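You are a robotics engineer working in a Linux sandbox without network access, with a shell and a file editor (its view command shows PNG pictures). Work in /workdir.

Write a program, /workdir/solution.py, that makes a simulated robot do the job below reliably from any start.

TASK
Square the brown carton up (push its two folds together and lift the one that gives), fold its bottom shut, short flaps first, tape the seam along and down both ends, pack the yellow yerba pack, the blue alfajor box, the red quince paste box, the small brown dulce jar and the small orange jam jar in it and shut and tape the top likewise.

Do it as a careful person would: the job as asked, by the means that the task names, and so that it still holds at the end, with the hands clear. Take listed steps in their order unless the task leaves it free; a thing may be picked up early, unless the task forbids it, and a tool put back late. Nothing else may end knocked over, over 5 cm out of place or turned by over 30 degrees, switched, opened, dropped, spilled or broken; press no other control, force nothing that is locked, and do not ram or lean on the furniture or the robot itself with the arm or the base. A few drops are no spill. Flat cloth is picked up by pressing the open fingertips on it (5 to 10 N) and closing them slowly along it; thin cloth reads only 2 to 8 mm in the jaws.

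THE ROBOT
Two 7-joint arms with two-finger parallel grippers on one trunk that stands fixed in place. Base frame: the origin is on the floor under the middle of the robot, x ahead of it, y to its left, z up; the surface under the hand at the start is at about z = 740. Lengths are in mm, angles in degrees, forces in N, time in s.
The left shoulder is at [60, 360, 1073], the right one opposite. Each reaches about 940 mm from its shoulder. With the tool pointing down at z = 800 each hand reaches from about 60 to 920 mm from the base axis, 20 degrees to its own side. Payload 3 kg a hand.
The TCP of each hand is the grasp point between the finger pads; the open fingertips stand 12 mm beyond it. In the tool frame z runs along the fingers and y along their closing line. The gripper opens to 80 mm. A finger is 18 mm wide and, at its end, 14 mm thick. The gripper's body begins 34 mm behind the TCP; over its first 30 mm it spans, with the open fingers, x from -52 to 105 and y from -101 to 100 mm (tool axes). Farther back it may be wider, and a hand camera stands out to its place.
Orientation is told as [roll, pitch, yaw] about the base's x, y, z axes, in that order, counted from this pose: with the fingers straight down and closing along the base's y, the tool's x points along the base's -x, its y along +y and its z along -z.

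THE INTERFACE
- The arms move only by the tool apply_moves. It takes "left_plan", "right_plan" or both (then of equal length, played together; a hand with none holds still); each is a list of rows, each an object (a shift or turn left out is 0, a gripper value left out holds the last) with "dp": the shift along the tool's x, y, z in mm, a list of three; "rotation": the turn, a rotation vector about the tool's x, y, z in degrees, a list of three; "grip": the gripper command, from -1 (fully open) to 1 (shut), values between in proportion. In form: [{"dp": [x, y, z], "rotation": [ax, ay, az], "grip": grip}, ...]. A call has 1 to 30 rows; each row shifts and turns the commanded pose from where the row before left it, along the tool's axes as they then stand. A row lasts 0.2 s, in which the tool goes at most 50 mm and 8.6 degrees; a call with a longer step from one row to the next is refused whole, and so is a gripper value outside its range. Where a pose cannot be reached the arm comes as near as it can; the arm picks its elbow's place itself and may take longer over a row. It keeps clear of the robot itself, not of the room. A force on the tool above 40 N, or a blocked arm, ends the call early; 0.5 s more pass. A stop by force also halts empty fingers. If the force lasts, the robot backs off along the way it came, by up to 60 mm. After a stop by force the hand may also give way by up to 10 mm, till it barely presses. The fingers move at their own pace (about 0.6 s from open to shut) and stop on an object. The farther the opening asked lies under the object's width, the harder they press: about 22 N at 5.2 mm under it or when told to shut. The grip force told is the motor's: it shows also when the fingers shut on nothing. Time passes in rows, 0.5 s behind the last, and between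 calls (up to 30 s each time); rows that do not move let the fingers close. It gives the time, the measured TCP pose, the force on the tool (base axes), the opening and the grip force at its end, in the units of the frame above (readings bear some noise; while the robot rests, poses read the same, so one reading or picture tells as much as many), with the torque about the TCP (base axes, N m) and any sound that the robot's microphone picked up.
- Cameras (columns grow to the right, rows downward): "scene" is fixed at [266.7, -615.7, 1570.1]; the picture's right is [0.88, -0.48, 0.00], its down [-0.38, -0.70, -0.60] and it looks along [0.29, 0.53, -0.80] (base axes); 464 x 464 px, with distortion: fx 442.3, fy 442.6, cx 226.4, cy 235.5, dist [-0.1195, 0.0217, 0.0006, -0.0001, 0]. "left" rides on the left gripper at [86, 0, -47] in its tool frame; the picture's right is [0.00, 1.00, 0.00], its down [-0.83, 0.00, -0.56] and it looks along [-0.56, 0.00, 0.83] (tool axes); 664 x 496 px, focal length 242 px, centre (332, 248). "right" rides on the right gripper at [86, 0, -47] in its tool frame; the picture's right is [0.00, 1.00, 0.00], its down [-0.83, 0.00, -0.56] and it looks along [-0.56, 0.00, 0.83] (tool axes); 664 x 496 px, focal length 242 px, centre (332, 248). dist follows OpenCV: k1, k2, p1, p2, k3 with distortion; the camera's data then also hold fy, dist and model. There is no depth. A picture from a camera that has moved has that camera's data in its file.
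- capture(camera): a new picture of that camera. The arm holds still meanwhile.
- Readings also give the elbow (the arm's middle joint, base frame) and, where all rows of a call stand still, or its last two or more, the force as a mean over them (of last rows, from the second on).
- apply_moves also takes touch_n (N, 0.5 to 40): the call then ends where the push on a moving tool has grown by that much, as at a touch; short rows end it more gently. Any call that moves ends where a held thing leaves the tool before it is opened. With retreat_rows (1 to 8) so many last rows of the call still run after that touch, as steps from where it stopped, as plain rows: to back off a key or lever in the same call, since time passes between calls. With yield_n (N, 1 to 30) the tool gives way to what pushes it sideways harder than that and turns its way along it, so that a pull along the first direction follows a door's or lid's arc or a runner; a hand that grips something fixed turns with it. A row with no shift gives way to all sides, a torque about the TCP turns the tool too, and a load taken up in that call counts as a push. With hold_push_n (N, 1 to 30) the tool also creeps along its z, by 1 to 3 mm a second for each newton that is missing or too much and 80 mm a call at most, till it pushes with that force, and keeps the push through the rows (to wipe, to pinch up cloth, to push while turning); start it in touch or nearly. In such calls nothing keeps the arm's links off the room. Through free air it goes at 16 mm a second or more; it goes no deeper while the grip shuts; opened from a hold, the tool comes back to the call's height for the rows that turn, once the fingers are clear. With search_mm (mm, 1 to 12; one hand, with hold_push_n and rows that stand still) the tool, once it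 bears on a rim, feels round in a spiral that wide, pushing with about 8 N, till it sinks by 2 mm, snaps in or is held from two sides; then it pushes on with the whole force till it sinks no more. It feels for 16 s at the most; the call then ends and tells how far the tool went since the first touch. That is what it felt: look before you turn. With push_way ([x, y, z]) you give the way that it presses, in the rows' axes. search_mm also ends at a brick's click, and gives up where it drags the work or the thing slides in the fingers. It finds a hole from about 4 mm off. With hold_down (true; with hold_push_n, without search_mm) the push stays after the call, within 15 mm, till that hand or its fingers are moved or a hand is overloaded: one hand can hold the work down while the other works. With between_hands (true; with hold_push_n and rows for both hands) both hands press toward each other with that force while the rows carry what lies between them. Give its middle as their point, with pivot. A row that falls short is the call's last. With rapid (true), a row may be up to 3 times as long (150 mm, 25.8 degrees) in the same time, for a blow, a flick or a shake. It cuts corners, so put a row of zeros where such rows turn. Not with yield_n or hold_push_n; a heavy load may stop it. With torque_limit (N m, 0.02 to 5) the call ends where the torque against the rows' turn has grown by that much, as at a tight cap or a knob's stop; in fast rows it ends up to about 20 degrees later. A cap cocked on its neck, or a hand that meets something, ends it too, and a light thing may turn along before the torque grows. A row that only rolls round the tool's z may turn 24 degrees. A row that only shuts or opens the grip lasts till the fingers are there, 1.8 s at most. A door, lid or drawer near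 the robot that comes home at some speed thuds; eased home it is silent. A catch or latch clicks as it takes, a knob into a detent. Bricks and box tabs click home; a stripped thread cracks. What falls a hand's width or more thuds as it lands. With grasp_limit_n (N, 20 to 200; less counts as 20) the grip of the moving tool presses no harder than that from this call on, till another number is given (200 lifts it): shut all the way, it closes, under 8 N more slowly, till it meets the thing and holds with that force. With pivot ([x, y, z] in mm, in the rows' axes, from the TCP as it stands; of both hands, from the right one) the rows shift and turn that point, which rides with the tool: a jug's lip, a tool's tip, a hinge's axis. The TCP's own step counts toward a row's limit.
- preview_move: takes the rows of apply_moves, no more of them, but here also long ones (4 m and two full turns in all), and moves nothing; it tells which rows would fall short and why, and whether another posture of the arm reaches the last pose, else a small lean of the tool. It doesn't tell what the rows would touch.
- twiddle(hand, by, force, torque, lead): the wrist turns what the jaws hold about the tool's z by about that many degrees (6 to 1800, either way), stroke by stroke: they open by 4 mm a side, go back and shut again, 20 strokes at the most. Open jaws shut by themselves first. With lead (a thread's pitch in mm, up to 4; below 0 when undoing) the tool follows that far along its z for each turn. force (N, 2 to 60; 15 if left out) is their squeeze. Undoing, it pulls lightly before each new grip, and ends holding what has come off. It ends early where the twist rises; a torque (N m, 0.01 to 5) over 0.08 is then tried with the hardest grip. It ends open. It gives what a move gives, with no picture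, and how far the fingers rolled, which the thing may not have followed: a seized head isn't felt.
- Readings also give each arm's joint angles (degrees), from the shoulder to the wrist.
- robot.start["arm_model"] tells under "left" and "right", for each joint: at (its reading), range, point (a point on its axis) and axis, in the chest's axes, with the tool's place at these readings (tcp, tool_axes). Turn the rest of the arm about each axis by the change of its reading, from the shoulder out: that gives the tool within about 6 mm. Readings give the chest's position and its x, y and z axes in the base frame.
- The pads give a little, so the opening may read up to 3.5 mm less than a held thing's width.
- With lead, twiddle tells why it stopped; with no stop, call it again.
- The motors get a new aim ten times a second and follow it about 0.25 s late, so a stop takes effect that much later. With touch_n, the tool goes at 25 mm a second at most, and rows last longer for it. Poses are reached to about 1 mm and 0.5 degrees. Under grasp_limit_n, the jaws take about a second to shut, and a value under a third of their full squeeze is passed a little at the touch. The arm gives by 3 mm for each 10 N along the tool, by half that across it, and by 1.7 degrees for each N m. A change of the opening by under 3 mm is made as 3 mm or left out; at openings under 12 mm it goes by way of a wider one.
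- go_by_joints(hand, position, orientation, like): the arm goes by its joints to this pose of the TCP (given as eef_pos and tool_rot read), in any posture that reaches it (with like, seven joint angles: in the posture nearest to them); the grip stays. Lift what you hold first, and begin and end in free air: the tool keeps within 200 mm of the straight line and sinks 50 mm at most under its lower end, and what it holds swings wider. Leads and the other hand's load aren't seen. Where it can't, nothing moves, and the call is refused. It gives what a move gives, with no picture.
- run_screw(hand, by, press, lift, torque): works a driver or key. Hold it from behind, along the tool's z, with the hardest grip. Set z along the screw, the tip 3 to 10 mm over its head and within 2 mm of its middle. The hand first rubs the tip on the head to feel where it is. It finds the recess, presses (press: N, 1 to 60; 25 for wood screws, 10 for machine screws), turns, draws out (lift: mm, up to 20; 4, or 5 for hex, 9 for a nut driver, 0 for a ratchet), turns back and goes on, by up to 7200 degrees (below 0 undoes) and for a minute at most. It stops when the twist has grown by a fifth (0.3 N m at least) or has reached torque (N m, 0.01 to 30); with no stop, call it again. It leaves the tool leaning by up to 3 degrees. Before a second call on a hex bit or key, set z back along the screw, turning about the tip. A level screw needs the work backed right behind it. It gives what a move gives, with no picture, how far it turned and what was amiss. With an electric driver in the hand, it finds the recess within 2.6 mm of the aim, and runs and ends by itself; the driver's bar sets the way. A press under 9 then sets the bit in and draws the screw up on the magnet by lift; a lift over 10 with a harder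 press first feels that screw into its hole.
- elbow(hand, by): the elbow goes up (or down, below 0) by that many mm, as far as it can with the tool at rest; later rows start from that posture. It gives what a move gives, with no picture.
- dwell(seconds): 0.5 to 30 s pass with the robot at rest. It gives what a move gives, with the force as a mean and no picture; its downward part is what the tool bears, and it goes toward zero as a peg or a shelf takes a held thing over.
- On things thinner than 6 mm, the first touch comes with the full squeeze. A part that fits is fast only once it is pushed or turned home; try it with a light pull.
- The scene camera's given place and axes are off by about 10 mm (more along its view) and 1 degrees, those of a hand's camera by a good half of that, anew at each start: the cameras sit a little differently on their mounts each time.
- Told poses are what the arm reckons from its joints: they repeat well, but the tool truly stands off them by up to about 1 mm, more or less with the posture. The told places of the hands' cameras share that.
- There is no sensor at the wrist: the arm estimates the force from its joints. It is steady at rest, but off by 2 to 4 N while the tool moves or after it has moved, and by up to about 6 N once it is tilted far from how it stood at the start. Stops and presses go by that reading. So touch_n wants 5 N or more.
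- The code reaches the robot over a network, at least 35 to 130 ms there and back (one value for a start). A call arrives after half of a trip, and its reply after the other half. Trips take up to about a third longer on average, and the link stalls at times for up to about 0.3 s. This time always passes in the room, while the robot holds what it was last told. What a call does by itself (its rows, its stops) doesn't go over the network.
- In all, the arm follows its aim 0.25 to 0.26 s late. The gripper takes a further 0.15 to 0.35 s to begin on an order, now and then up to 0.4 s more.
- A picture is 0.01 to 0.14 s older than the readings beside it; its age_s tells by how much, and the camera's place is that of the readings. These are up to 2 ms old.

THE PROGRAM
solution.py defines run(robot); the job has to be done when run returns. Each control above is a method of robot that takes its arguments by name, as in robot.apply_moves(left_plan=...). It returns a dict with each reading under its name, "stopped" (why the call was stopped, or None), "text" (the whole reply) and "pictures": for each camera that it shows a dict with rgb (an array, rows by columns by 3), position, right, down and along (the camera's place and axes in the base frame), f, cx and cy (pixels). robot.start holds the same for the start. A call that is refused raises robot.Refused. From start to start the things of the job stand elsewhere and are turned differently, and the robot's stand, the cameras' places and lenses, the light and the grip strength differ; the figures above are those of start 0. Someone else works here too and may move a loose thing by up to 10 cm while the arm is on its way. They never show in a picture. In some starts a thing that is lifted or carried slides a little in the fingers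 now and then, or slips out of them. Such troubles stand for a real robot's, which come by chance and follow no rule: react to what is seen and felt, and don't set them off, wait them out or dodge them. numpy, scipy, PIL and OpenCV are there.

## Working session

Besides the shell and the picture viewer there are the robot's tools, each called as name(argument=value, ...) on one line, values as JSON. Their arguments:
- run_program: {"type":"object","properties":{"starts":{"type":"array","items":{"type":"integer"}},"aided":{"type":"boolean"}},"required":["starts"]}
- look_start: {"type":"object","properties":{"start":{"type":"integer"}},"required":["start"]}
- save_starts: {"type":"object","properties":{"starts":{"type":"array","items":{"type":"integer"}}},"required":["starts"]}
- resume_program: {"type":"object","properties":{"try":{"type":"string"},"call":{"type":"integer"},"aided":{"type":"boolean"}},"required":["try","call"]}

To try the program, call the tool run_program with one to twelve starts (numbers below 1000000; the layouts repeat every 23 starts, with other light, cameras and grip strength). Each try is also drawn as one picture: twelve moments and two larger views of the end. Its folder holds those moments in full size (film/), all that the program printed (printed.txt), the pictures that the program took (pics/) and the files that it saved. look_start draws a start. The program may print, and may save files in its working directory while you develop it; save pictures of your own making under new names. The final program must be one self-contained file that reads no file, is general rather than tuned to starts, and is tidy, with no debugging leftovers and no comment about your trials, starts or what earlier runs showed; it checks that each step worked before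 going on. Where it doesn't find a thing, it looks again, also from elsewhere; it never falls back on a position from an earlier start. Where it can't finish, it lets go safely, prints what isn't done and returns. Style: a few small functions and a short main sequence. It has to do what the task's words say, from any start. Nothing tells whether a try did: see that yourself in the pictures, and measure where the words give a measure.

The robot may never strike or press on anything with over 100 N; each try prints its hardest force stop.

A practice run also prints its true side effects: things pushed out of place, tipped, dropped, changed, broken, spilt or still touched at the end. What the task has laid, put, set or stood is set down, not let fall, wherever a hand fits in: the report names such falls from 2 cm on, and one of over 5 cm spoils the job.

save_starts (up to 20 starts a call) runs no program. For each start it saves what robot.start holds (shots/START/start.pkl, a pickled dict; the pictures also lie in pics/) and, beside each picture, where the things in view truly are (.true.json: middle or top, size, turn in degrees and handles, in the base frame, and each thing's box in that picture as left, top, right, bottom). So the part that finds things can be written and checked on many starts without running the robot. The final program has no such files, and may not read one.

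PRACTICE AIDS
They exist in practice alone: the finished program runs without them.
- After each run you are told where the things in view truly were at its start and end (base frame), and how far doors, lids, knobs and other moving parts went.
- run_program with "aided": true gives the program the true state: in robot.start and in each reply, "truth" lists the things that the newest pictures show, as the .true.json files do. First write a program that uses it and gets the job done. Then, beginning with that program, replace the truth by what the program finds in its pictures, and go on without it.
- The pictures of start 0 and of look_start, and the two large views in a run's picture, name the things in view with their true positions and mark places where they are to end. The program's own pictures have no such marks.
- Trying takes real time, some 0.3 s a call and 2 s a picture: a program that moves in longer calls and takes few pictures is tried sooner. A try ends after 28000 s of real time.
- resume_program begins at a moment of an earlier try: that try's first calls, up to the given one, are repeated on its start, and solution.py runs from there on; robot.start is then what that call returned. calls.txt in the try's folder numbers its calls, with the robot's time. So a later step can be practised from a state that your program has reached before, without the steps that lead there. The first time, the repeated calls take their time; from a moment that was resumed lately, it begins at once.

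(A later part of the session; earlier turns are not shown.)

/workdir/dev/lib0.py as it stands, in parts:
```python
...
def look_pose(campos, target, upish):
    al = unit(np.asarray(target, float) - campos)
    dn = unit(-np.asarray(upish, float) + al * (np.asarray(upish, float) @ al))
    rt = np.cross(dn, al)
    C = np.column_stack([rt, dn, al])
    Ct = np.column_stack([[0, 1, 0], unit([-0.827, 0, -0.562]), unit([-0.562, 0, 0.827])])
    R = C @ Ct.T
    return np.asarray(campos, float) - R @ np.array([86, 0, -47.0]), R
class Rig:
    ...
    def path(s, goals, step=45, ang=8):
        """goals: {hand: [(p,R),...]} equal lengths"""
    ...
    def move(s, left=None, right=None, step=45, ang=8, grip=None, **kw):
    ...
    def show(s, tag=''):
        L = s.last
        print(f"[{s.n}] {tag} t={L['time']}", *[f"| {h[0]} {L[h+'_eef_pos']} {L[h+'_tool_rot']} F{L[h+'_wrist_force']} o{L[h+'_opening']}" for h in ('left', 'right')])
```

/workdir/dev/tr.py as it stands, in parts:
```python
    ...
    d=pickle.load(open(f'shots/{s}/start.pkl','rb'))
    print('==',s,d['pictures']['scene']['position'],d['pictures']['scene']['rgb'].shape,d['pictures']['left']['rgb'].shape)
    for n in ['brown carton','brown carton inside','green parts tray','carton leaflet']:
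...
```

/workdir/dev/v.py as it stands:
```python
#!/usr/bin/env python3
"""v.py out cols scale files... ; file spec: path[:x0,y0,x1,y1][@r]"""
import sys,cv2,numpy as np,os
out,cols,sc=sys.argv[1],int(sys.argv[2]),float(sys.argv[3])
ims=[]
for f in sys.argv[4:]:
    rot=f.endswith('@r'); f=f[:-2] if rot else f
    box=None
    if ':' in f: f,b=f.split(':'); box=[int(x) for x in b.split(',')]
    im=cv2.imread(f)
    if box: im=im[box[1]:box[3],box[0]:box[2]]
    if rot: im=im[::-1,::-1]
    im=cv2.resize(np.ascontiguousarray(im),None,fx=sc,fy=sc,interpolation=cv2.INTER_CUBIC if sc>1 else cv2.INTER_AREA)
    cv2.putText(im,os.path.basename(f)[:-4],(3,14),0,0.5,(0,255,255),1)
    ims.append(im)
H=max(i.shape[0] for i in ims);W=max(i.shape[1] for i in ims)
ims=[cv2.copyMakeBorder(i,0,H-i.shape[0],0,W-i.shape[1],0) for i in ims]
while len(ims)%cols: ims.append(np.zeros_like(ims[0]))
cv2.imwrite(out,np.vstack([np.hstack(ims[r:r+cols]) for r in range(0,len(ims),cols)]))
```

View /workdir/dev/a.png

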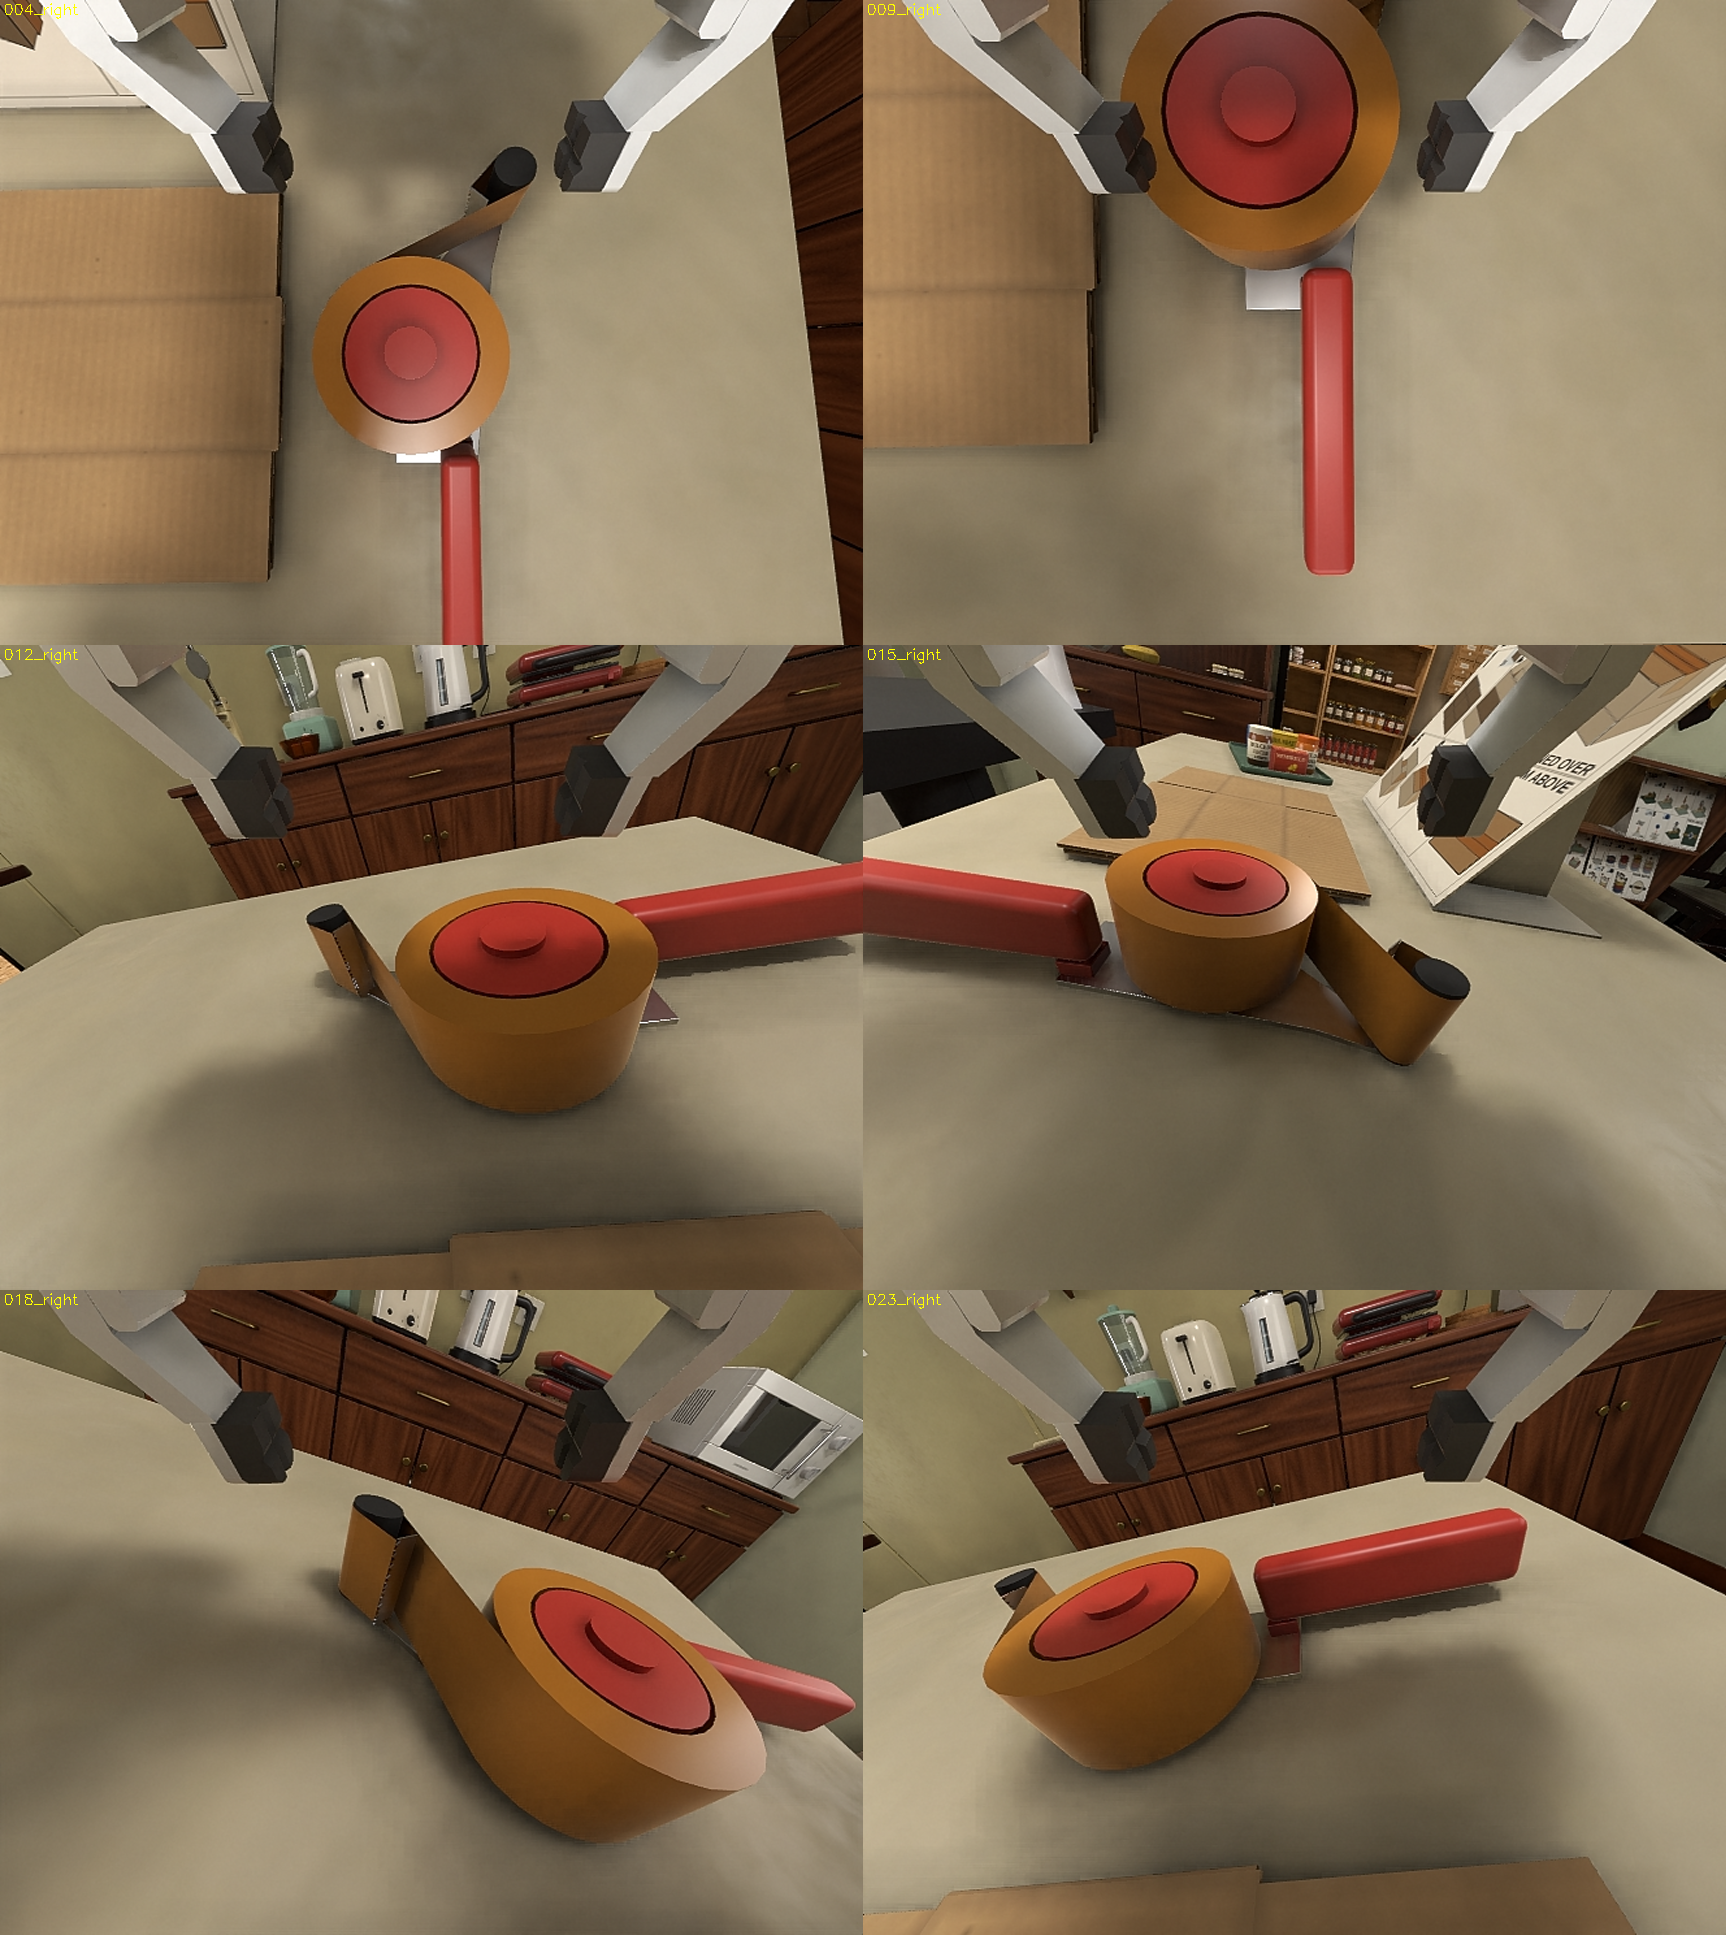

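```bash
cd /workdir; cat > dev/cam.py <<'E'
import json,cv2,numpy as np
def load(path):
    d=json.load(open(path[:-4]+'.json')); d={k:(np.array(v) if isinstance(v,list) else v) for k,v in d.items()}
    d['rgb']=cv2.imread(path)[:,:,::-1].copy(); return d
def project(c,P):
    P=np.asarray(P,float)-c['position']; z=P@c['along']; x=P@c['right']/z; y=P@c['down']/z
    if 'dist' in c and c['dist'] is not None:
        k1,k2,p1,p2,k3=c['dist']; r=x*x+y*y; s=1+k1*r+k2*r*r+k3*r**3
        x,y=x*s+2*p1*x*y+p2*(r+2*x*x), y*s+p1*(r+2*y*y)+2*p2*x*y
    return np.stack([c['cx']+c['f']*x,c['cy']+c.get('fy',c['f'])*y],-1)
def ortho(c,o,ex,ey,xr,yr,res,grid=10):
    xs=np.arange(xr[0],xr[1],res); ys=np.arange(yr[1],yr[0],-res)
    P=np.asarray(o,float)+xs[None,:,None]*np.asarray(ex,float)+ys[:,None,None]*np.asarray(ey,float)
    uv=(project(c,P)-0.5).astype(np.float32)
    im=cv2.remap(c['rgb'],uv[...,0],uv[...,1],cv2.INTER_CUBIC)
    if grid:
        ov=im.copy()
        for x in np.arange(np.ceil(xr[0]/grid)*grid,xr[1],grid):
            i=int(round((x-xr[0])/res)); cv2.line(ov,(i,0),(i,im.shape[0]),(0,255,255),1)
        for y in np.arange(np.ceil(yr[0]/grid)*grid,yr[1],grid):
            i=int(round((yr[1]-y)/res)); cv2.line(ov,(0,i),(im.shape[1],i),(0,255,255),1)
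        im=cv2.addWeighted(im,0.75,ov,0.25,0)
        for x in np.arange(np.ceil(xr[0]/grid/2)*grid*2,xr[1],grid*2):
            cv2.putText(im,'%d'%x,(int((x-xr[0])/res)+1,10),0,0.35,(255,255,255),1)
        for y in np.arange(np.ceil(yr[0]/grid/2)*grid*2,yr[1],grid*2):
            cv2.putText(im,'%d'%y,(1,int((yr[1]-y)/res)-2),0,0.35,(255,255,255),1)
    return im
def save(p,im): cv2.imwrite(p,im[:,:,::-1])
E
cat > dev/t.py <<'E'
from cam import *
P='../runs/005_start19/pics/'
a=ortho(load(P+'004_right.png'),[629,-585,794],[1,0,0],[0,1,0],(-160,170),(-80,80),0.25)
b=ortho(load(P+'009_right.png'),[629,-585,787],[1,0,0],[0,1,0],(-170,-5),(-60,60),0.25)
c=ortho(load(P+'004_right.png'),[629,-585,794],[1,0,0],[0,1,0],(100,166),(-70,-22),0.1,5)
save('a.png',np.vstack([a,np.hstack([b,c])]))
E
cd dev; python3 t.py; P=../runs/005_start19/pics; ./v.py b.png 3 4 $P/018_right.png:320,200,450,360@r $P/015_right.png:180,160,310,320@r $P/012_right.png:350,180,480,340@r
```

```text
(no output)
```

View /workdir/dev/a.png

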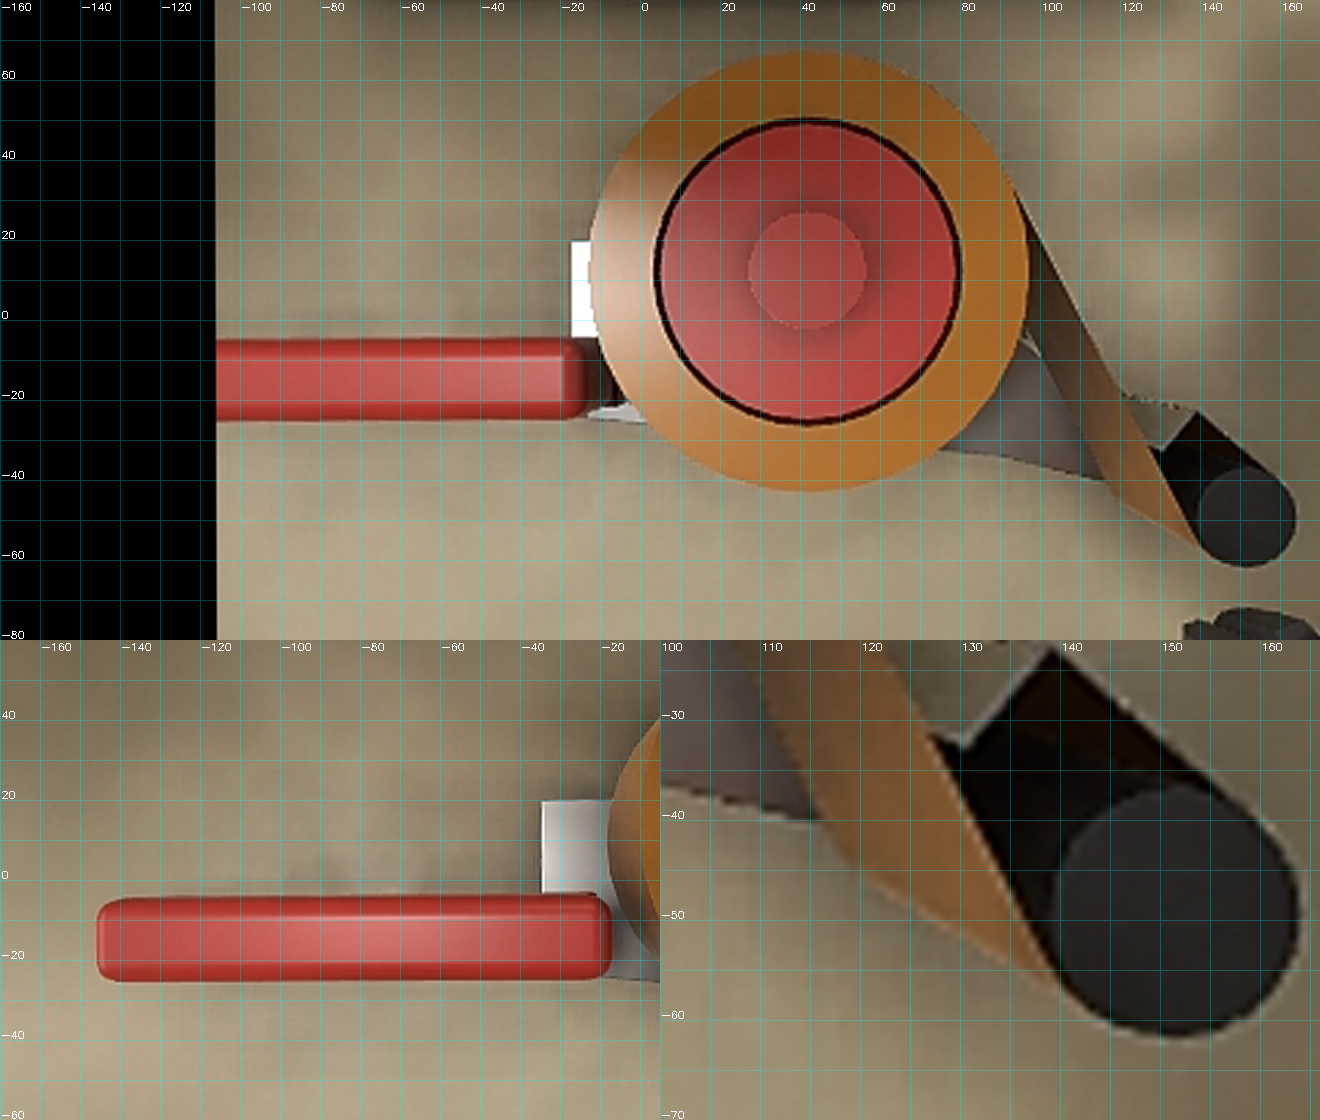

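View /workdir/dev/b.png

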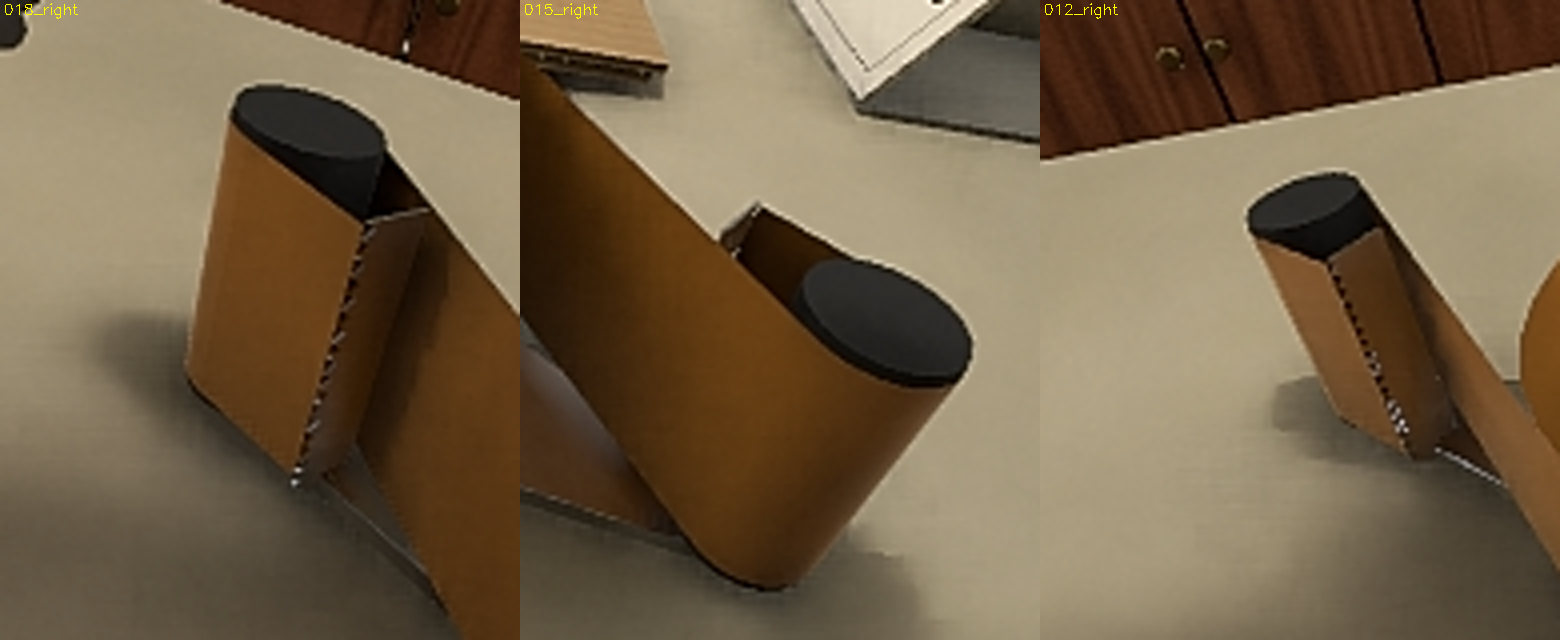

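```bash
cd /workdir; cat > dev/e3.py <<'E'
def run(robot):
    g = Rig(robot); T = {}
    def cap(c):
        rep = robot.capture(camera=c)
        for t in rep['truth']: T[t['name']] = t
    g.move(left=look_pose(np.array([560,260,1230.]),[640,220,740],[-1,0,0]), right=look_pose(np.array([520,-380,1230.]),[600,-340,740],[-1,0,0]))
    g.show()
    cap('left'); cap('right'); cap('scene')
    json.dump(T, open('T.json', 'w'))
E
cat dev/lib0.py dev/e3.py > solution.py
```

```text
(no output)
```

run_program(starts=[0,1,2,3,4,5,6,7,8,9,10,11], aided=true)

```text
start 0: the program ran to its end; ended at 2 s after 4 calls; force stops 0; side effects: none; picture: runs/006_start0/film.png
truly, at the start (base frame, mm): brown carton middle [521.0, -183.0, 742.0], turned -124.0 degrees; yellow yerba pack middle [627.0, 173.0, 775.0], turned 76.0 degrees; brown carton inside top [484.0, -158.0, 823.0], turned -124.0 degrees; blue alfajor box middle [538.0, 196.0, 771.0], turned 76.0 degrees; red quince paste box middle [758.0, 140.0, 767.0], turned 76.0 degrees; small brown dulce jar middle [687.0, 104.0, 779.0], turned 76.0 degrees; small orange jam jar middle [712.0, 205.0, 779.0], turned 76.0 degrees; green parts tray middle [640.0, 170.0, 746.0], turned 76.0 degrees; brown carton left top flap middle [616.0, -198.0, 748.0], turned to 0.0 degrees (shut 90.0, open 0.0); brown carton front top flap middle [597.0, -233.0, 742.0], turned to 0.0 degrees (shut 90.0, open 0.0); brown carton left wall middle [543.0, -149.0, 748.0], turned to 2.0 degrees (shut 90.0, open 0.0); brown carton back top flap middle [508.0, -366.0, 751.0], turned to 0.0 degrees (shut 90.0, open 0.0); brown carton back wall middle [432.0, -316.0, 751.0], turned to 178.0 degrees (shut 90.0,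 open 0.0); carton leaflet middle [813.0, -251.0, 873.0], turned -93.0 degrees; brown carton left bottom flap middle [471.0, -101.0, 748.0], turned to 0.0 degrees (shut 90.0, open 0.0); brown carton front bottom flap middle [445.0, -132.0, 742.0], turned to 0.0 degrees (shut 90.0, open 0.0)
truly, at the end (base frame, mm): brown carton middle [521.0, -183.0, 742.0], turned -124.0 degrees; yellow yerba pack middle [627.0, 173.0, 775.0], turned 76.0 degrees; brown carton inside top [484.0, -158.0, 823.0], turned -124.0 degrees; blue alfajor box middle [538.0, 196.0, 771.0], turned 76.0 degrees; red quince paste box middle [758.0, 140.0, 767.0], turned 76.0 degrees; small brown dulce jar middle [687.0, 104.0, 779.0], turned 76.0 degrees; small orange jam jar middle [712.0, 205.0, 779.0], turned 76.0 degrees; brown carton back top flap middle [508.0, -366.0, 751.0], turned to 0.0 degrees (shut 90.0, open 0.0); green parts tray middle [640.0, 170.0, 746.0], turned 76.0 degrees; brown carton right top flap middle [483.0, -397.0, 745.0], turned to -0.0 degrees (shut 90.0, open 0.0); carton leaflet middle [813.0, -251.0, 873.0], turned -93.0 degrees; red tape gun middle [507.0, -537.0, 769.0], turned -13.0 degrees; brown carton back wall middle [432.0, -316.0, 751.0], turned to 178.0 degrees (shut 90.0, open 0.0); brown carton front top flap middle [597.0, -233.0, 742.0], turned to 0.0 degrees (shut 90.0, open 0.0); brown carton right wall middle [410.0, -349.0, 745.0], turned to 2.0 degrees (shut 90.0, open 0.0); brown carton left top flap middle [616.0, -198.0, 748.0], turned to 0.0 degrees (shut 90.0, open 0.0)
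truly, parts that move: brown carton left top flap turns from 90 (shut) to 0 (open) degrees: 0 at the start, 0 to 0 on the way, 0 at the end; brown carton front top flap turns from 90 (shut) to 0 (open) degrees: 0 at the start, 0 to 0 on the way, 0 at the end; brown carton left wall turns from 90 (shut) to 0 (open) degrees: 2 at the start, 2 to 2 on the way, 2 at the end; brown carton back top flap turns from 90 (shut) to 0 (open) degrees: 0 at the start, 0 to 0 on the way, 0 at the end; brown carton back wall turns from 90 (shut) to 0 (open) degrees: 178 at the start, 178 to 178 on the way, 178 at the end; brown carton left bottom flap turns from 90 (shut) to 0 (open) degrees: 0 at the start, 0 to 0 on the way, 0 at the end; brown carton front bottom flap turns from 90 (shut) to 0 (open) degrees: 0 at the start, 0 to 0 on the way, 0 at the end; brown carton right top flap turns from 90 (shut) to 0 (open) degrees: -0 at the start, -0 to -0 on the way, -0 at the end
[1]  t=2.1 | l [617.4, 254.3, 1151.1] [-5.1, 24.8, -1.9] F[0.6, -2.2, -1.7] o80.0 | r [578.1, -373.3, 1151.0] [5.1, 25.1, 2.1] F[0.2, 0.1, 3.0] o80.0

start 1: the program ran to its end; ended at 2 s after 4 calls; force stops 0; side effects: none; picture: runs/006_start1/film.png
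truly, at the start (base frame, mm): brown carton middle [747.0, -172.0, 742.0], turned -112.0 degrees; yellow yerba pack middle [738.0, 192.0, 775.0], turned 65.0 degrees; brown carton inside top [706.0, -156.0, 823.0], turned -112.0 degrees; blue alfajor box middle [654.0, 231.0, 771.0], turned 65.0 degrees; red quince paste box middle [860.0, 136.0, 767.0], turned 65.0 degrees; small brown dulce jar middle [784.0, 114.0, 779.0], turned 65.0 degrees; small orange jam jar middle [828.0, 208.0, 779.0], turned 65.0 degrees; brown carton back bottom flap middle [603.0, -287.0, 751.0], turned to 0.0 degrees (shut 90.0, open 0.0); brown carton back wall middle [688.0, -321.0, 751.0], turned to 178.0 degrees (shut 90.0, open 0.0); brown carton front bottom flap middle [663.0, -138.0, 742.0], turned to 0.0 degrees (shut 90.0, open 0.0); brown carton left bottom flap middle [681.0, -103.0, 748.0], turned to 0.0 degrees (shut 90.0, open 0.0); brown carton back top flap middle [773.0, -355.0, 751.0], turned to 0.0 degrees (shut 90.0, open 0.0); brown carton left wall middle [762.0, -135.0, 748.0], turned to 2.0 degrees (shut 90.0, open 0.0); green parts tray middle [749.0, 187.0, 746.0], turned 65.0 degrees; brown carton front top flap middle [832.0, -206.0, 742.0], turned to 0.0 degrees (shut 90.0, open 0.0); brown carton left top flap middle [843.0, -168.0, 748.0], turned to 0.0 degrees (shut 90.0, open 0.0)
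truly, at the end (base frame, mm): brown carton middle [747.0, -172.0, 742.0], turned -112.0 degrees; yellow yerba pack middle [738.0, 192.0, 775.0], turned 65.0 degrees; brown carton inside top [706.0, -156.0, 823.0], turned -112.0 degrees; blue alfajor box middle [654.0, 231.0, 771.0], turned 65.0 degrees; red quince paste box middle [860.0, 136.0, 767.0], turned 65.0 degrees; small brown dulce jar middle [784.0, 114.0, 779.0], turned 65.0 degrees; small orange jam jar middle [828.0, 208.0, 779.0], turned 65.0 degrees; brown carton back bottom flap middle [603.0, -287.0, 751.0], turned to 0.0 degrees (shut 90.0, open 0.0); brown carton back wall middle [688.0, -321.0, 751.0], turned to 178.0 degrees (shut 90.0, open 0.0); green parts tray middle [749.0, 187.0, 746.0], turned 65.0 degrees; brown carton back top flap middle [773.0, -355.0, 751.0], turned to 0.0 degrees (shut 90.0, open 0.0)
truly, parts that move: brown carton back bottom flap turns from 90 (shut) to 0 (open) degrees: 0 at the start, 0 to 0 on the way, 0 at the end; brown carton back wall turns from 90 (shut) to 0 (open) degrees: 178 at the start, 178 to 178 on the way, 178 at the end; brown carton front bottom flap turns from 90 (shut) to 0 (open) degrees: 0 at the start, 0 to 0 on the way, 0 at the end; brown carton left bottom flap turns from 90 (shut) to 0 (open) degrees: 0 at the start, 0 to 0 on the way, 0 at the end; brown carton back top flap turns from 90 (shut) to 0 (open) degrees: 0 at the start, 0 to 0 on the way, 0 at the end; brown carton left wall turns from 90 (shut) to 0 (open) degrees: 2 at the start, 2 to 2 on the way, 2 at the end; brown carton front top flap turns from 90 (shut) to 0 (open) degrees: 0 at the start, 0 to 0 on the way, 0 at the end; brown carton left top flap turns from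 90 (shut) to 0 (open) degrees: 0 at the start, 0 to 0 on the way, 0 at the end
[1]  t=1.6 | l [618.0, 253.0, 1151.2] [-5.1, 24.7, -2.2] F[-0.5, 0.5, -1.8] o80.0 | r [578.1, -373.3, 1152.2] [5.4, 24.7, 2.1] F[0.1, -0.2, -1.1] o80.0

start 2: the program ran to its end; ended at 3 s after 4 calls; force stops 0; side effects: none; picture: runs/006_start2/film.png
truly, at the start (base frame, mm): brown carton middle [560.0, -235.0, 742.0], turned -90.0 degrees; yellow yerba pack middle [721.0, 64.0, 775.0], turned -112.0 degrees; brown carton inside top [515.0, -235.0, 823.0], turned -90.0 degrees; blue alfajor box middle [806.0, 29.0, 771.0], turned -112.0 degrees; red quince paste box middle [596.0, 115.0, 767.0], turned -112.0 degrees; small brown dulce jar middle [671.0, 140.0, 779.0], turned -112.0 degrees; small orange jam jar middle [632.0, 44.0, 779.0], turned -112.0 degrees; brown carton front bottom flap middle [469.0, -235.0, 742.0], turned to 0.0 degrees (shut 90.0, open 0.0); brown carton left bottom flap middle [473.0, -195.0, 748.0], turned to 0.0 degrees (shut 90.0, open 0.0); brown carton back bottom flap middle [469.0, -395.0, 751.0], turned to 0.0 degrees (shut 90.0, open 0.0); brown carton left wall middle [560.0, -195.0, 748.0], turned to 2.0 degrees (shut 90.0, open 0.0); brown carton back wall middle [560.0, -395.0, 751.0], turned to 178.0 degrees (shut 90.0, open 0.0); brown carton front top flap middle [651.0, -235.0, 742.0], turned to 0.0 degrees (shut 90.0, open 0.0); brown carton left top flap middle [647.0, -195.0, 748.0], turned to 0.0 degrees (shut 90.0, open 0.0); brown carton back top flap middle [651.0, -395.0, 751.0], turned to 0.0 degrees (shut 90.0, open 0.0); green parts tray middle [709.0, 69.0, 746.0], turned -112.0 degrees
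truly, at the end (base frame, mm): brown carton middle [560.0, -235.0, 742.0], turned -90.0 degrees; yellow yerba pack middle [721.0, 64.0, 775.0], turned -112.0 degrees; brown carton inside top [515.0, -235.0, 823.0], turned -90.0 degrees; blue alfajor box middle [806.0, 29.0, 771.0], turned -112.0 degrees; red quince paste box middle [596.0, 115.0, 767.0], turned -112.0 degrees; small brown dulce jar middle [671.0, 140.0, 779.0], turned -112.0 degrees; small orange jam jar middle [632.0, 44.0, 779.0], turned -112.0 degrees; brown carton back wall middle [560.0, -395.0, 751.0], turned to 178.0 degrees (shut 90.0, open 0.0); brown carton back top flap middle [651.0, -395.0, 751.0], turned to 0.0 degrees (shut 90.0, open 0.0); brown carton back bottom flap middle [469.0, -395.0, 751.0], turned to 0.0 degrees (shut 90.0, open 0.0); brown carton front top flap middle [651.0, -235.0, 742.0], turned to 0.0 degrees (shut 90.0, open 0.0); brown carton left wall middle [560.0, -195.0, 748.0], turned to 2.0 degrees (shut 90.0, open 0.0); brown carton front bottom flap middle [469.0, -235.0, 742.0], turned to 0.0 degrees (shut 90.0, open 0.0); brown carton left top flap middle [647.0, -195.0, 748.0], turned to 0.0 degrees (shut 90.0, open 0.0)
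truly, parts that move: brown carton front bottom flap turns from 90 (shut) to 0 (open) degrees: 0 at the start, 0 to 0 on the way, 0 at the end; brown carton left bottom flap turns from 90 (shut) to 0 (open) degrees: 0 at the start, 0 to 0 on the way, 0 at the end; brown carton back bottom flap turns from 90 (shut) to 0 (open) degrees: 0 at the start, 0 to 0 on the way, 0 at the end; brown carton left wall turns from 90 (shut) to 0 (open) degrees: 2 at the start, 2 to 2 on the way, 2 at the end; brown carton back wall turns from 90 (shut) to 0 (open) degrees: 178 at the start, 178 to 178 on the way, 178 at the end; brown carton front top flap turns from 90 (shut) to 0 (open) degrees: 0 at the start, 0 to 0 on the way, 0 at the end; brown carton left top flap turns from 90 (shut) to 0 (open) degrees: 0 at the start, 0 to 0 on the way, 0 at the end; brown carton back top flap turns from 90 (shut) to 0 (open) degrees: 0 at the start, 0 to 0 on the way, 0 at the end
[1]  t=2.1 | l [617.5, 254.5, 1151.8] [-4.9, 25.0, -1.9] F[0.0, -0.9, 2.3] o79.9 | r [577.4, -373.7, 1151.5] [5.2, 24.9, 2.3] F[-0.1, -0.4, -0.6] o79.9

start 3: the program ran to its end; ended at 2 s after 4 calls; force stops 0; side effects: none; picture: runs/006_start3/film.png
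truly, at the start (base frame, mm): brown carton middle [610.0, -235.0, 742.0], turned -90.0 degrees; yellow yerba pack middle [567.0, 80.0, 775.0], turned 158.0 degrees; brown carton inside top [565.0, -235.0, 823.0], turned -90.0 degrees; blue alfajor box middle [533.0, -5.0, 771.0], turned 158.0 degrees; red quince paste box middle [618.0, 205.0, 767.0], turned 158.0 degrees; small brown dulce jar middle [643.0, 130.0, 779.0], turned 158.0 degrees; small orange jam jar middle [547.0, 169.0, 779.0], turned 158.0 degrees; brown carton front bottom flap middle [519.0, -235.0, 742.0], turned to 0.0 degrees (shut 90.0, open 0.0); brown carton left bottom flap middle [523.0, -195.0, 748.0], turned to 0.0 degrees (shut 90.0, open 0.0); green parts tray middle [572.0, 92.0, 746.0], turned 158.0 degrees; brown carton back bottom flap middle [519.0, -395.0, 751.0], turned to 0.0 degrees (shut 90.0, open 0.0); brown carton left wall middle [610.0, -195.0, 748.0], turned to 2.0 degrees (shut 90.0, open 0.0); brown carton back wall middle [610.0, -395.0, 751.0], turned to 178.0 degrees (shut 90.0, open 0.0); brown carton left top flap middle [697.0, -195.0, 748.0], turned to 0.0 degrees (shut 90.0, open 0.0); brown carton front top flap middle [701.0, -235.0, 742.0], turned to 0.0 degrees (shut 90.0, open 0.0); brown carton back top flap middle [701.0, -395.0, 751.0], turned to 0.0 degrees (shut 90.0, open 0.0)
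truly, at the end (base frame, mm): brown carton middle [610.0, -235.0, 742.0], turned -90.0 degrees; yellow yerba pack middle [567.0, 80.0, 775.0], turned 158.0 degrees; brown carton inside top [565.0, -235.0, 823.0], turned -90.0 degrees; blue alfajor box middle [533.0, -5.0, 771.0], turned 158.0 degrees; red quince paste box middle [618.0, 205.0, 767.0], turned 158.0 degrees; small brown dulce jar middle [643.0, 130.0, 779.0], turned 158.0 degrees; small orange jam jar middle [547.0, 169.0, 779.0], turned 158.0 degrees; brown carton back wall middle [610.0, -395.0, 751.0], turned to 178.0 degrees (shut 90.0, open 0.0); brown carton back bottom flap middle [519.0, -395.0, 751.0], turned to 0.0 degrees (shut 90.0, open 0.0); brown carton back top flap middle [701.0, -395.0, 751.0], turned to 0.0 degrees (shut 90.0, open 0.0); brown carton front bottom flap middle [519.0, -235.0, 742.0], turned to 0.0 degrees (shut 90.0, open 0.0); green parts tray middle [572.0, 92.0, 746.0], turned 158.0 degrees; brown carton left wall middle [610.0, -195.0, 748.0], turned to 2.0 degrees (shut 90.0, open 0.0); brown carton left bottom flap middle [523.0, -195.0, 748.0], turned to 0.0 degrees (shut 90.0, open 0.0); brown carton front top flap middle [701.0, -235.0, 742.0], turned to 0.0 degrees (shut 90.0, open 0.0)
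truly, parts that move: brown carton front bottom flap turns from 90 (shut) to 0 (open) degrees: 0 at the start, 0 to 0 on the way, 0 at the end; brown carton left bottom flap turns from 90 (shut) to 0 (open) degrees: 0 at the start, 0 to 0 on the way, 0 at the end; brown carton back bottom flap turns from 90 (shut) to 0 (open) degrees: 0 at the start, 0 to 0 on the way, 0 at the end; brown carton left wall turns from 90 (shut) to 0 (open) degrees: 2 at the start, 2 to 2 on the way, 2 at the end; brown carton back wall turns from 90 (shut) to 0 (open) degrees: 178 at the start, 178 to 178 on the way, 178 at the end; brown carton left top flap turns from 90 (shut) to 0 (open) degrees: 0 at the start, 0 to 0 on the way, 0 at the end; brown carton front top flap turns from 90 (shut) to 0 (open) degrees: 0 at the start, 0 to 0 on the way, 0 at the end; brown carton back top flap turns from 90 (shut) to 0 (open) degrees: 0 at the start, 0 to 0 on the way, 0 at the end
[1]  t=1.7 | l [618.5, 254.2, 1151.2] [-4.9, 24.7, -2.0] F[-0.4, 2.3, 0.5] o80.1 | r [577.5, -373.6, 1151.5] [5.1, 24.9, 1.9] F[1.0, 1.1, -0.1] o80.1

start 4: the program ran to its end; ended at 3 s after 4 calls; force stops 0; side effects: none; picture: runs/006_start4/film.png
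truly, at the start (base frame, mm): brown carton middle [619.0, -287.0, 742.0], turned -66.0 degrees; yellow yerba pack middle [812.0, 95.0, 775.0], turned 155.0 degrees; brown carton inside top [578.0, -305.0, 823.0], turned -66.0 degrees; blue alfajor box middle [773.0, 12.0, 771.0], turned 155.0 degrees; red quince paste box middle [869.0, 218.0, 767.0], turned 155.0 degrees; small brown dulce jar middle [891.0, 141.0, 779.0], turned 155.0 degrees; small orange jam jar middle [796.0, 185.0, 779.0], turned 155.0 degrees; brown carton left wall middle [603.0, -251.0, 748.0], turned to 2.0 degrees (shut 90.0, open 0.0); brown carton left bottom flap middle [523.0, -286.0, 748.0], turned to 0.0 degrees (shut 90.0, open 0.0); dessert plate middle [540.0, 828.0, 875.0], turned 0.0 degrees; brown carton front bottom flap middle [535.0, -324.0, 742.0], turned to 0.0 degrees (shut 90.0, open 0.0); alfajor middle [570.0, 828.0, 889.0], turned 0.0 degrees; brown carton left top flap middle [683.0, -216.0, 748.0], turned to 0.0 degrees (shut 90.0, open 0.0); brown carton front top flap middle [703.0, -251.0, 742.0], turned to 0.0 degrees (shut 90.0, open 0.0); brown carton back wall middle [683.0, -434.0, 751.0], turned to 178.0 degrees (shut 90.0, open 0.0); brown carton back bottom flap middle [599.0, -470.0, 751.0], turned to 0.0 degrees (shut 90.0, open 0.0)
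truly, at the end (base frame, mm): brown carton middle [619.0, -287.0, 742.0], turned -66.0 degrees; yellow yerba pack middle [812.0, 95.0, 775.0], turned 155.0 degrees; brown carton inside top [578.0, -305.0, 823.0], turned -66.0 degrees; blue alfajor box middle [773.0, 12.0, 771.0], turned 155.0 degrees; red quince paste box middle [869.0, 218.0, 767.0], turned 155.0 degrees; small brown dulce jar middle [891.0, 141.0, 779.0], turned 155.0 degrees; small orange jam jar middle [796.0, 185.0, 779.0], turned 155.0 degrees; brown carton back bottom flap middle [599.0, -470.0, 751.0], turned to 0.0 degrees (shut 90.0, open 0.0); brown carton front bottom flap middle [535.0, -324.0, 742.0], turned to 0.0 degrees (shut 90.0, open 0.0); brown carton left bottom flap middle [523.0, -286.0, 748.0], turned to 0.0 degrees (shut 90.0, open 0.0); brown carton back wall middle [683.0, -434.0, 751.0], turned to 178.0 degrees (shut 90.0, open 0.0); brown carton left wall middle [603.0, -251.0, 748.0], turned to 2.0 degrees (shut 90.0, open 0.0); brown carton back top flap middle [767.0, -397.0, 751.0], turned to 0.0 degrees (shut 90.0, open 0.0); brown carton left top flap middle [683.0, -216.0, 748.0], turned to 0.0 degrees (shut 90.0, open 0.0); brown carton front top flap middle [703.0, -251.0, 742.0], turned to 0.0 degrees (shut 90.0, open 0.0)
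truly, parts that move: brown carton left wall turns from 90 (shut) to 0 (open) degrees: 2 at the start, 2 to 2 on the way, 2 at the end; brown carton left bottom flap turns from 90 (shut) to 0 (open) degrees: 0 at the start, 0 to 0 on the way, 0 at the end; brown carton front bottom flap turns from 90 (shut) to 0 (open) degrees: 0 at the start, 0 to 0 on the way, 0 at the end; brown carton left top flap turns from 90 (shut) to 0 (open) degrees: 0 at the start, 0 to 0 on the way, 0 at the end; brown carton front top flap turns from 90 (shut) to 0 (open) degrees: 0 at the start, 0 to 0 on the way, 0 at the end; brown carton back wall turns from 90 (shut) to 0 (open) degrees: 178 at the start, 178 to 178 on the way, 178 at the end; brown carton back bottom flap turns from 90 (shut) to 0 (open) degrees: 0 at the start, 0 to 0 on the way, 0 at the end; brown carton back top flap turns from 90 (shut) to 0 (open) degrees: 0 at the start, 0 to 0 on the way, 0 at the end
[1]  t=2.6 | l [617.8, 253.1, 1152.5] [-4.6, 24.6, -2.1] F[-0.5, -0.1, -0.2] o80.1 | r [577.2, -373.4, 1151.9] [5.1, 24.5, 2.1] F[0.2, -1.2, 0.3] o80.1

start 5: the program ran to its end; ended at 2 s after 4 calls; force stops 0; side effects: none; picture: runs/006_start5/film.png
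truly, at the start (base frame, mm): brown carton middle [598.0, -124.0, 742.0], turned -78.0 degrees; yellow yerba pack middle [677.0, 216.0, 775.0], turned -106.0 degrees; brown carton inside top [555.0, -134.0, 823.0], turned -78.0 degrees; blue alfajor box middle [766.0, 191.0, 771.0], turned -106.0 degrees; red quince paste box middle [547.0, 252.0, 767.0], turned -106.0 degrees; small brown dulce jar middle [619.0, 286.0, 779.0], turned -106.0 degrees; small orange jam jar middle [591.0, 186.0, 779.0], turned -106.0 degrees; brown carton back bottom flap middle [542.0, -300.0, 751.0], turned to 0.0 degrees (shut 90.0, open 0.0); brown carton back wall middle [632.0, -281.0, 751.0], turned to 178.0 degrees (shut 90.0, open 0.0); brown carton front bottom flap middle [509.0, -143.0, 742.0], turned to 0.0 degrees (shut 90.0, open 0.0); brown carton left bottom flap middle [505.0, -103.0, 748.0], turned to 0.0 degrees (shut 90.0, open 0.0); brown carton left wall middle [590.0, -85.0, 748.0], turned to 2.0 degrees (shut 90.0, open 0.0); brown carton back top flap middle [721.0, -262.0, 751.0], turned to 0.0 degrees (shut 90.0, open 0.0); brown carton front top flap middle [688.0, -105.0, 742.0], turned to 0.0 degrees (shut 90.0, open 0.0); brown carton left top flap middle [676.0, -67.0, 748.0], turned to 0.0 degrees (shut 90.0, open 0.0); green parts tray middle [664.0, 219.0, 746.0], turned -106.0 degrees
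truly, at the end (base frame, mm): brown carton middle [598.0, -124.0, 742.0], turned -78.0 degrees; yellow yerba pack middle [677.0, 216.0, 775.0], turned -106.0 degrees; brown carton inside top [555.0, -134.0, 823.0], turned -78.0 degrees; blue alfajor box middle [766.0, 191.0, 771.0], turned -106.0 degrees; red quince paste box middle [547.0, 252.0, 767.0], turned -106.0 degrees; small brown dulce jar middle [619.0, 286.0, 779.0], turned -106.0 degrees; small orange jam jar middle [591.0, 186.0, 779.0], turned -106.0 degrees; brown carton back bottom flap middle [542.0, -300.0, 751.0], turned to 0.0 degrees (shut 90.0, open 0.0); green parts tray middle [664.0, 219.0, 746.0], turned -106.0 degrees; brown carton back wall middle [632.0, -281.0, 751.0], turned to 178.0 degrees (shut 90.0, open 0.0); red tape gun middle [667.0, -528.0, 769.0], turned -2.0 degrees; brown carton back top flap middle [721.0, -262.0, 751.0], turned to 0.0 degrees (shut 90.0, open 0.0)
truly, parts that move: brown carton back bottom flap turns from 90 (shut) to 0 (open) degrees: 0 at the start, 0 to 0 on the way, 0 at the end; brown carton back wall turns from 90 (shut) to 0 (open) degrees: 178 at the start, 178 to 178 on the way, 178 at the end; brown carton front bottom flap turns from 90 (shut) to 0 (open) degrees: 0 at the start, 0 to 0 on the way, 0 at the end; brown carton left bottom flap turns from 90 (shut) to 0 (open) degrees: 0 at the start, 0 to 0 on the way, 0 at the end; brown carton left wall turns from 90 (shut) to 0 (open) degrees: 2 at the start, 2 to 2 on the way, 2 at the end; brown carton back top flap turns from 90 (shut) to 0 (open) degrees: 0 at the start, 0 to 0 on the way, 0 at the end; brown carton front top flap turns from 90 (shut) to 0 (open) degrees: 0 at the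 start, 0 to 0 on the way, 0 at the end; brown carton left top flap turns from 90 (shut) to 0 (open) degrees: 0 at the start, 0 to 0 on the way, 0 at the end
[1]  t=1.8 | l [618.3, 253.8, 1151.4] [-5.2, 25.0, -2.1] F[0.3, -0.2, -1.5] o79.9 | r [578.0, -373.8, 1150.7] [5.1, 25.1, 1.9] F[1.3, -0.7, -1.1] o79.9

start 6: the program ran to its end; ended at 3 s after 4 calls; force stops 0; side effects: none; picture: runs/006_start6/film.png
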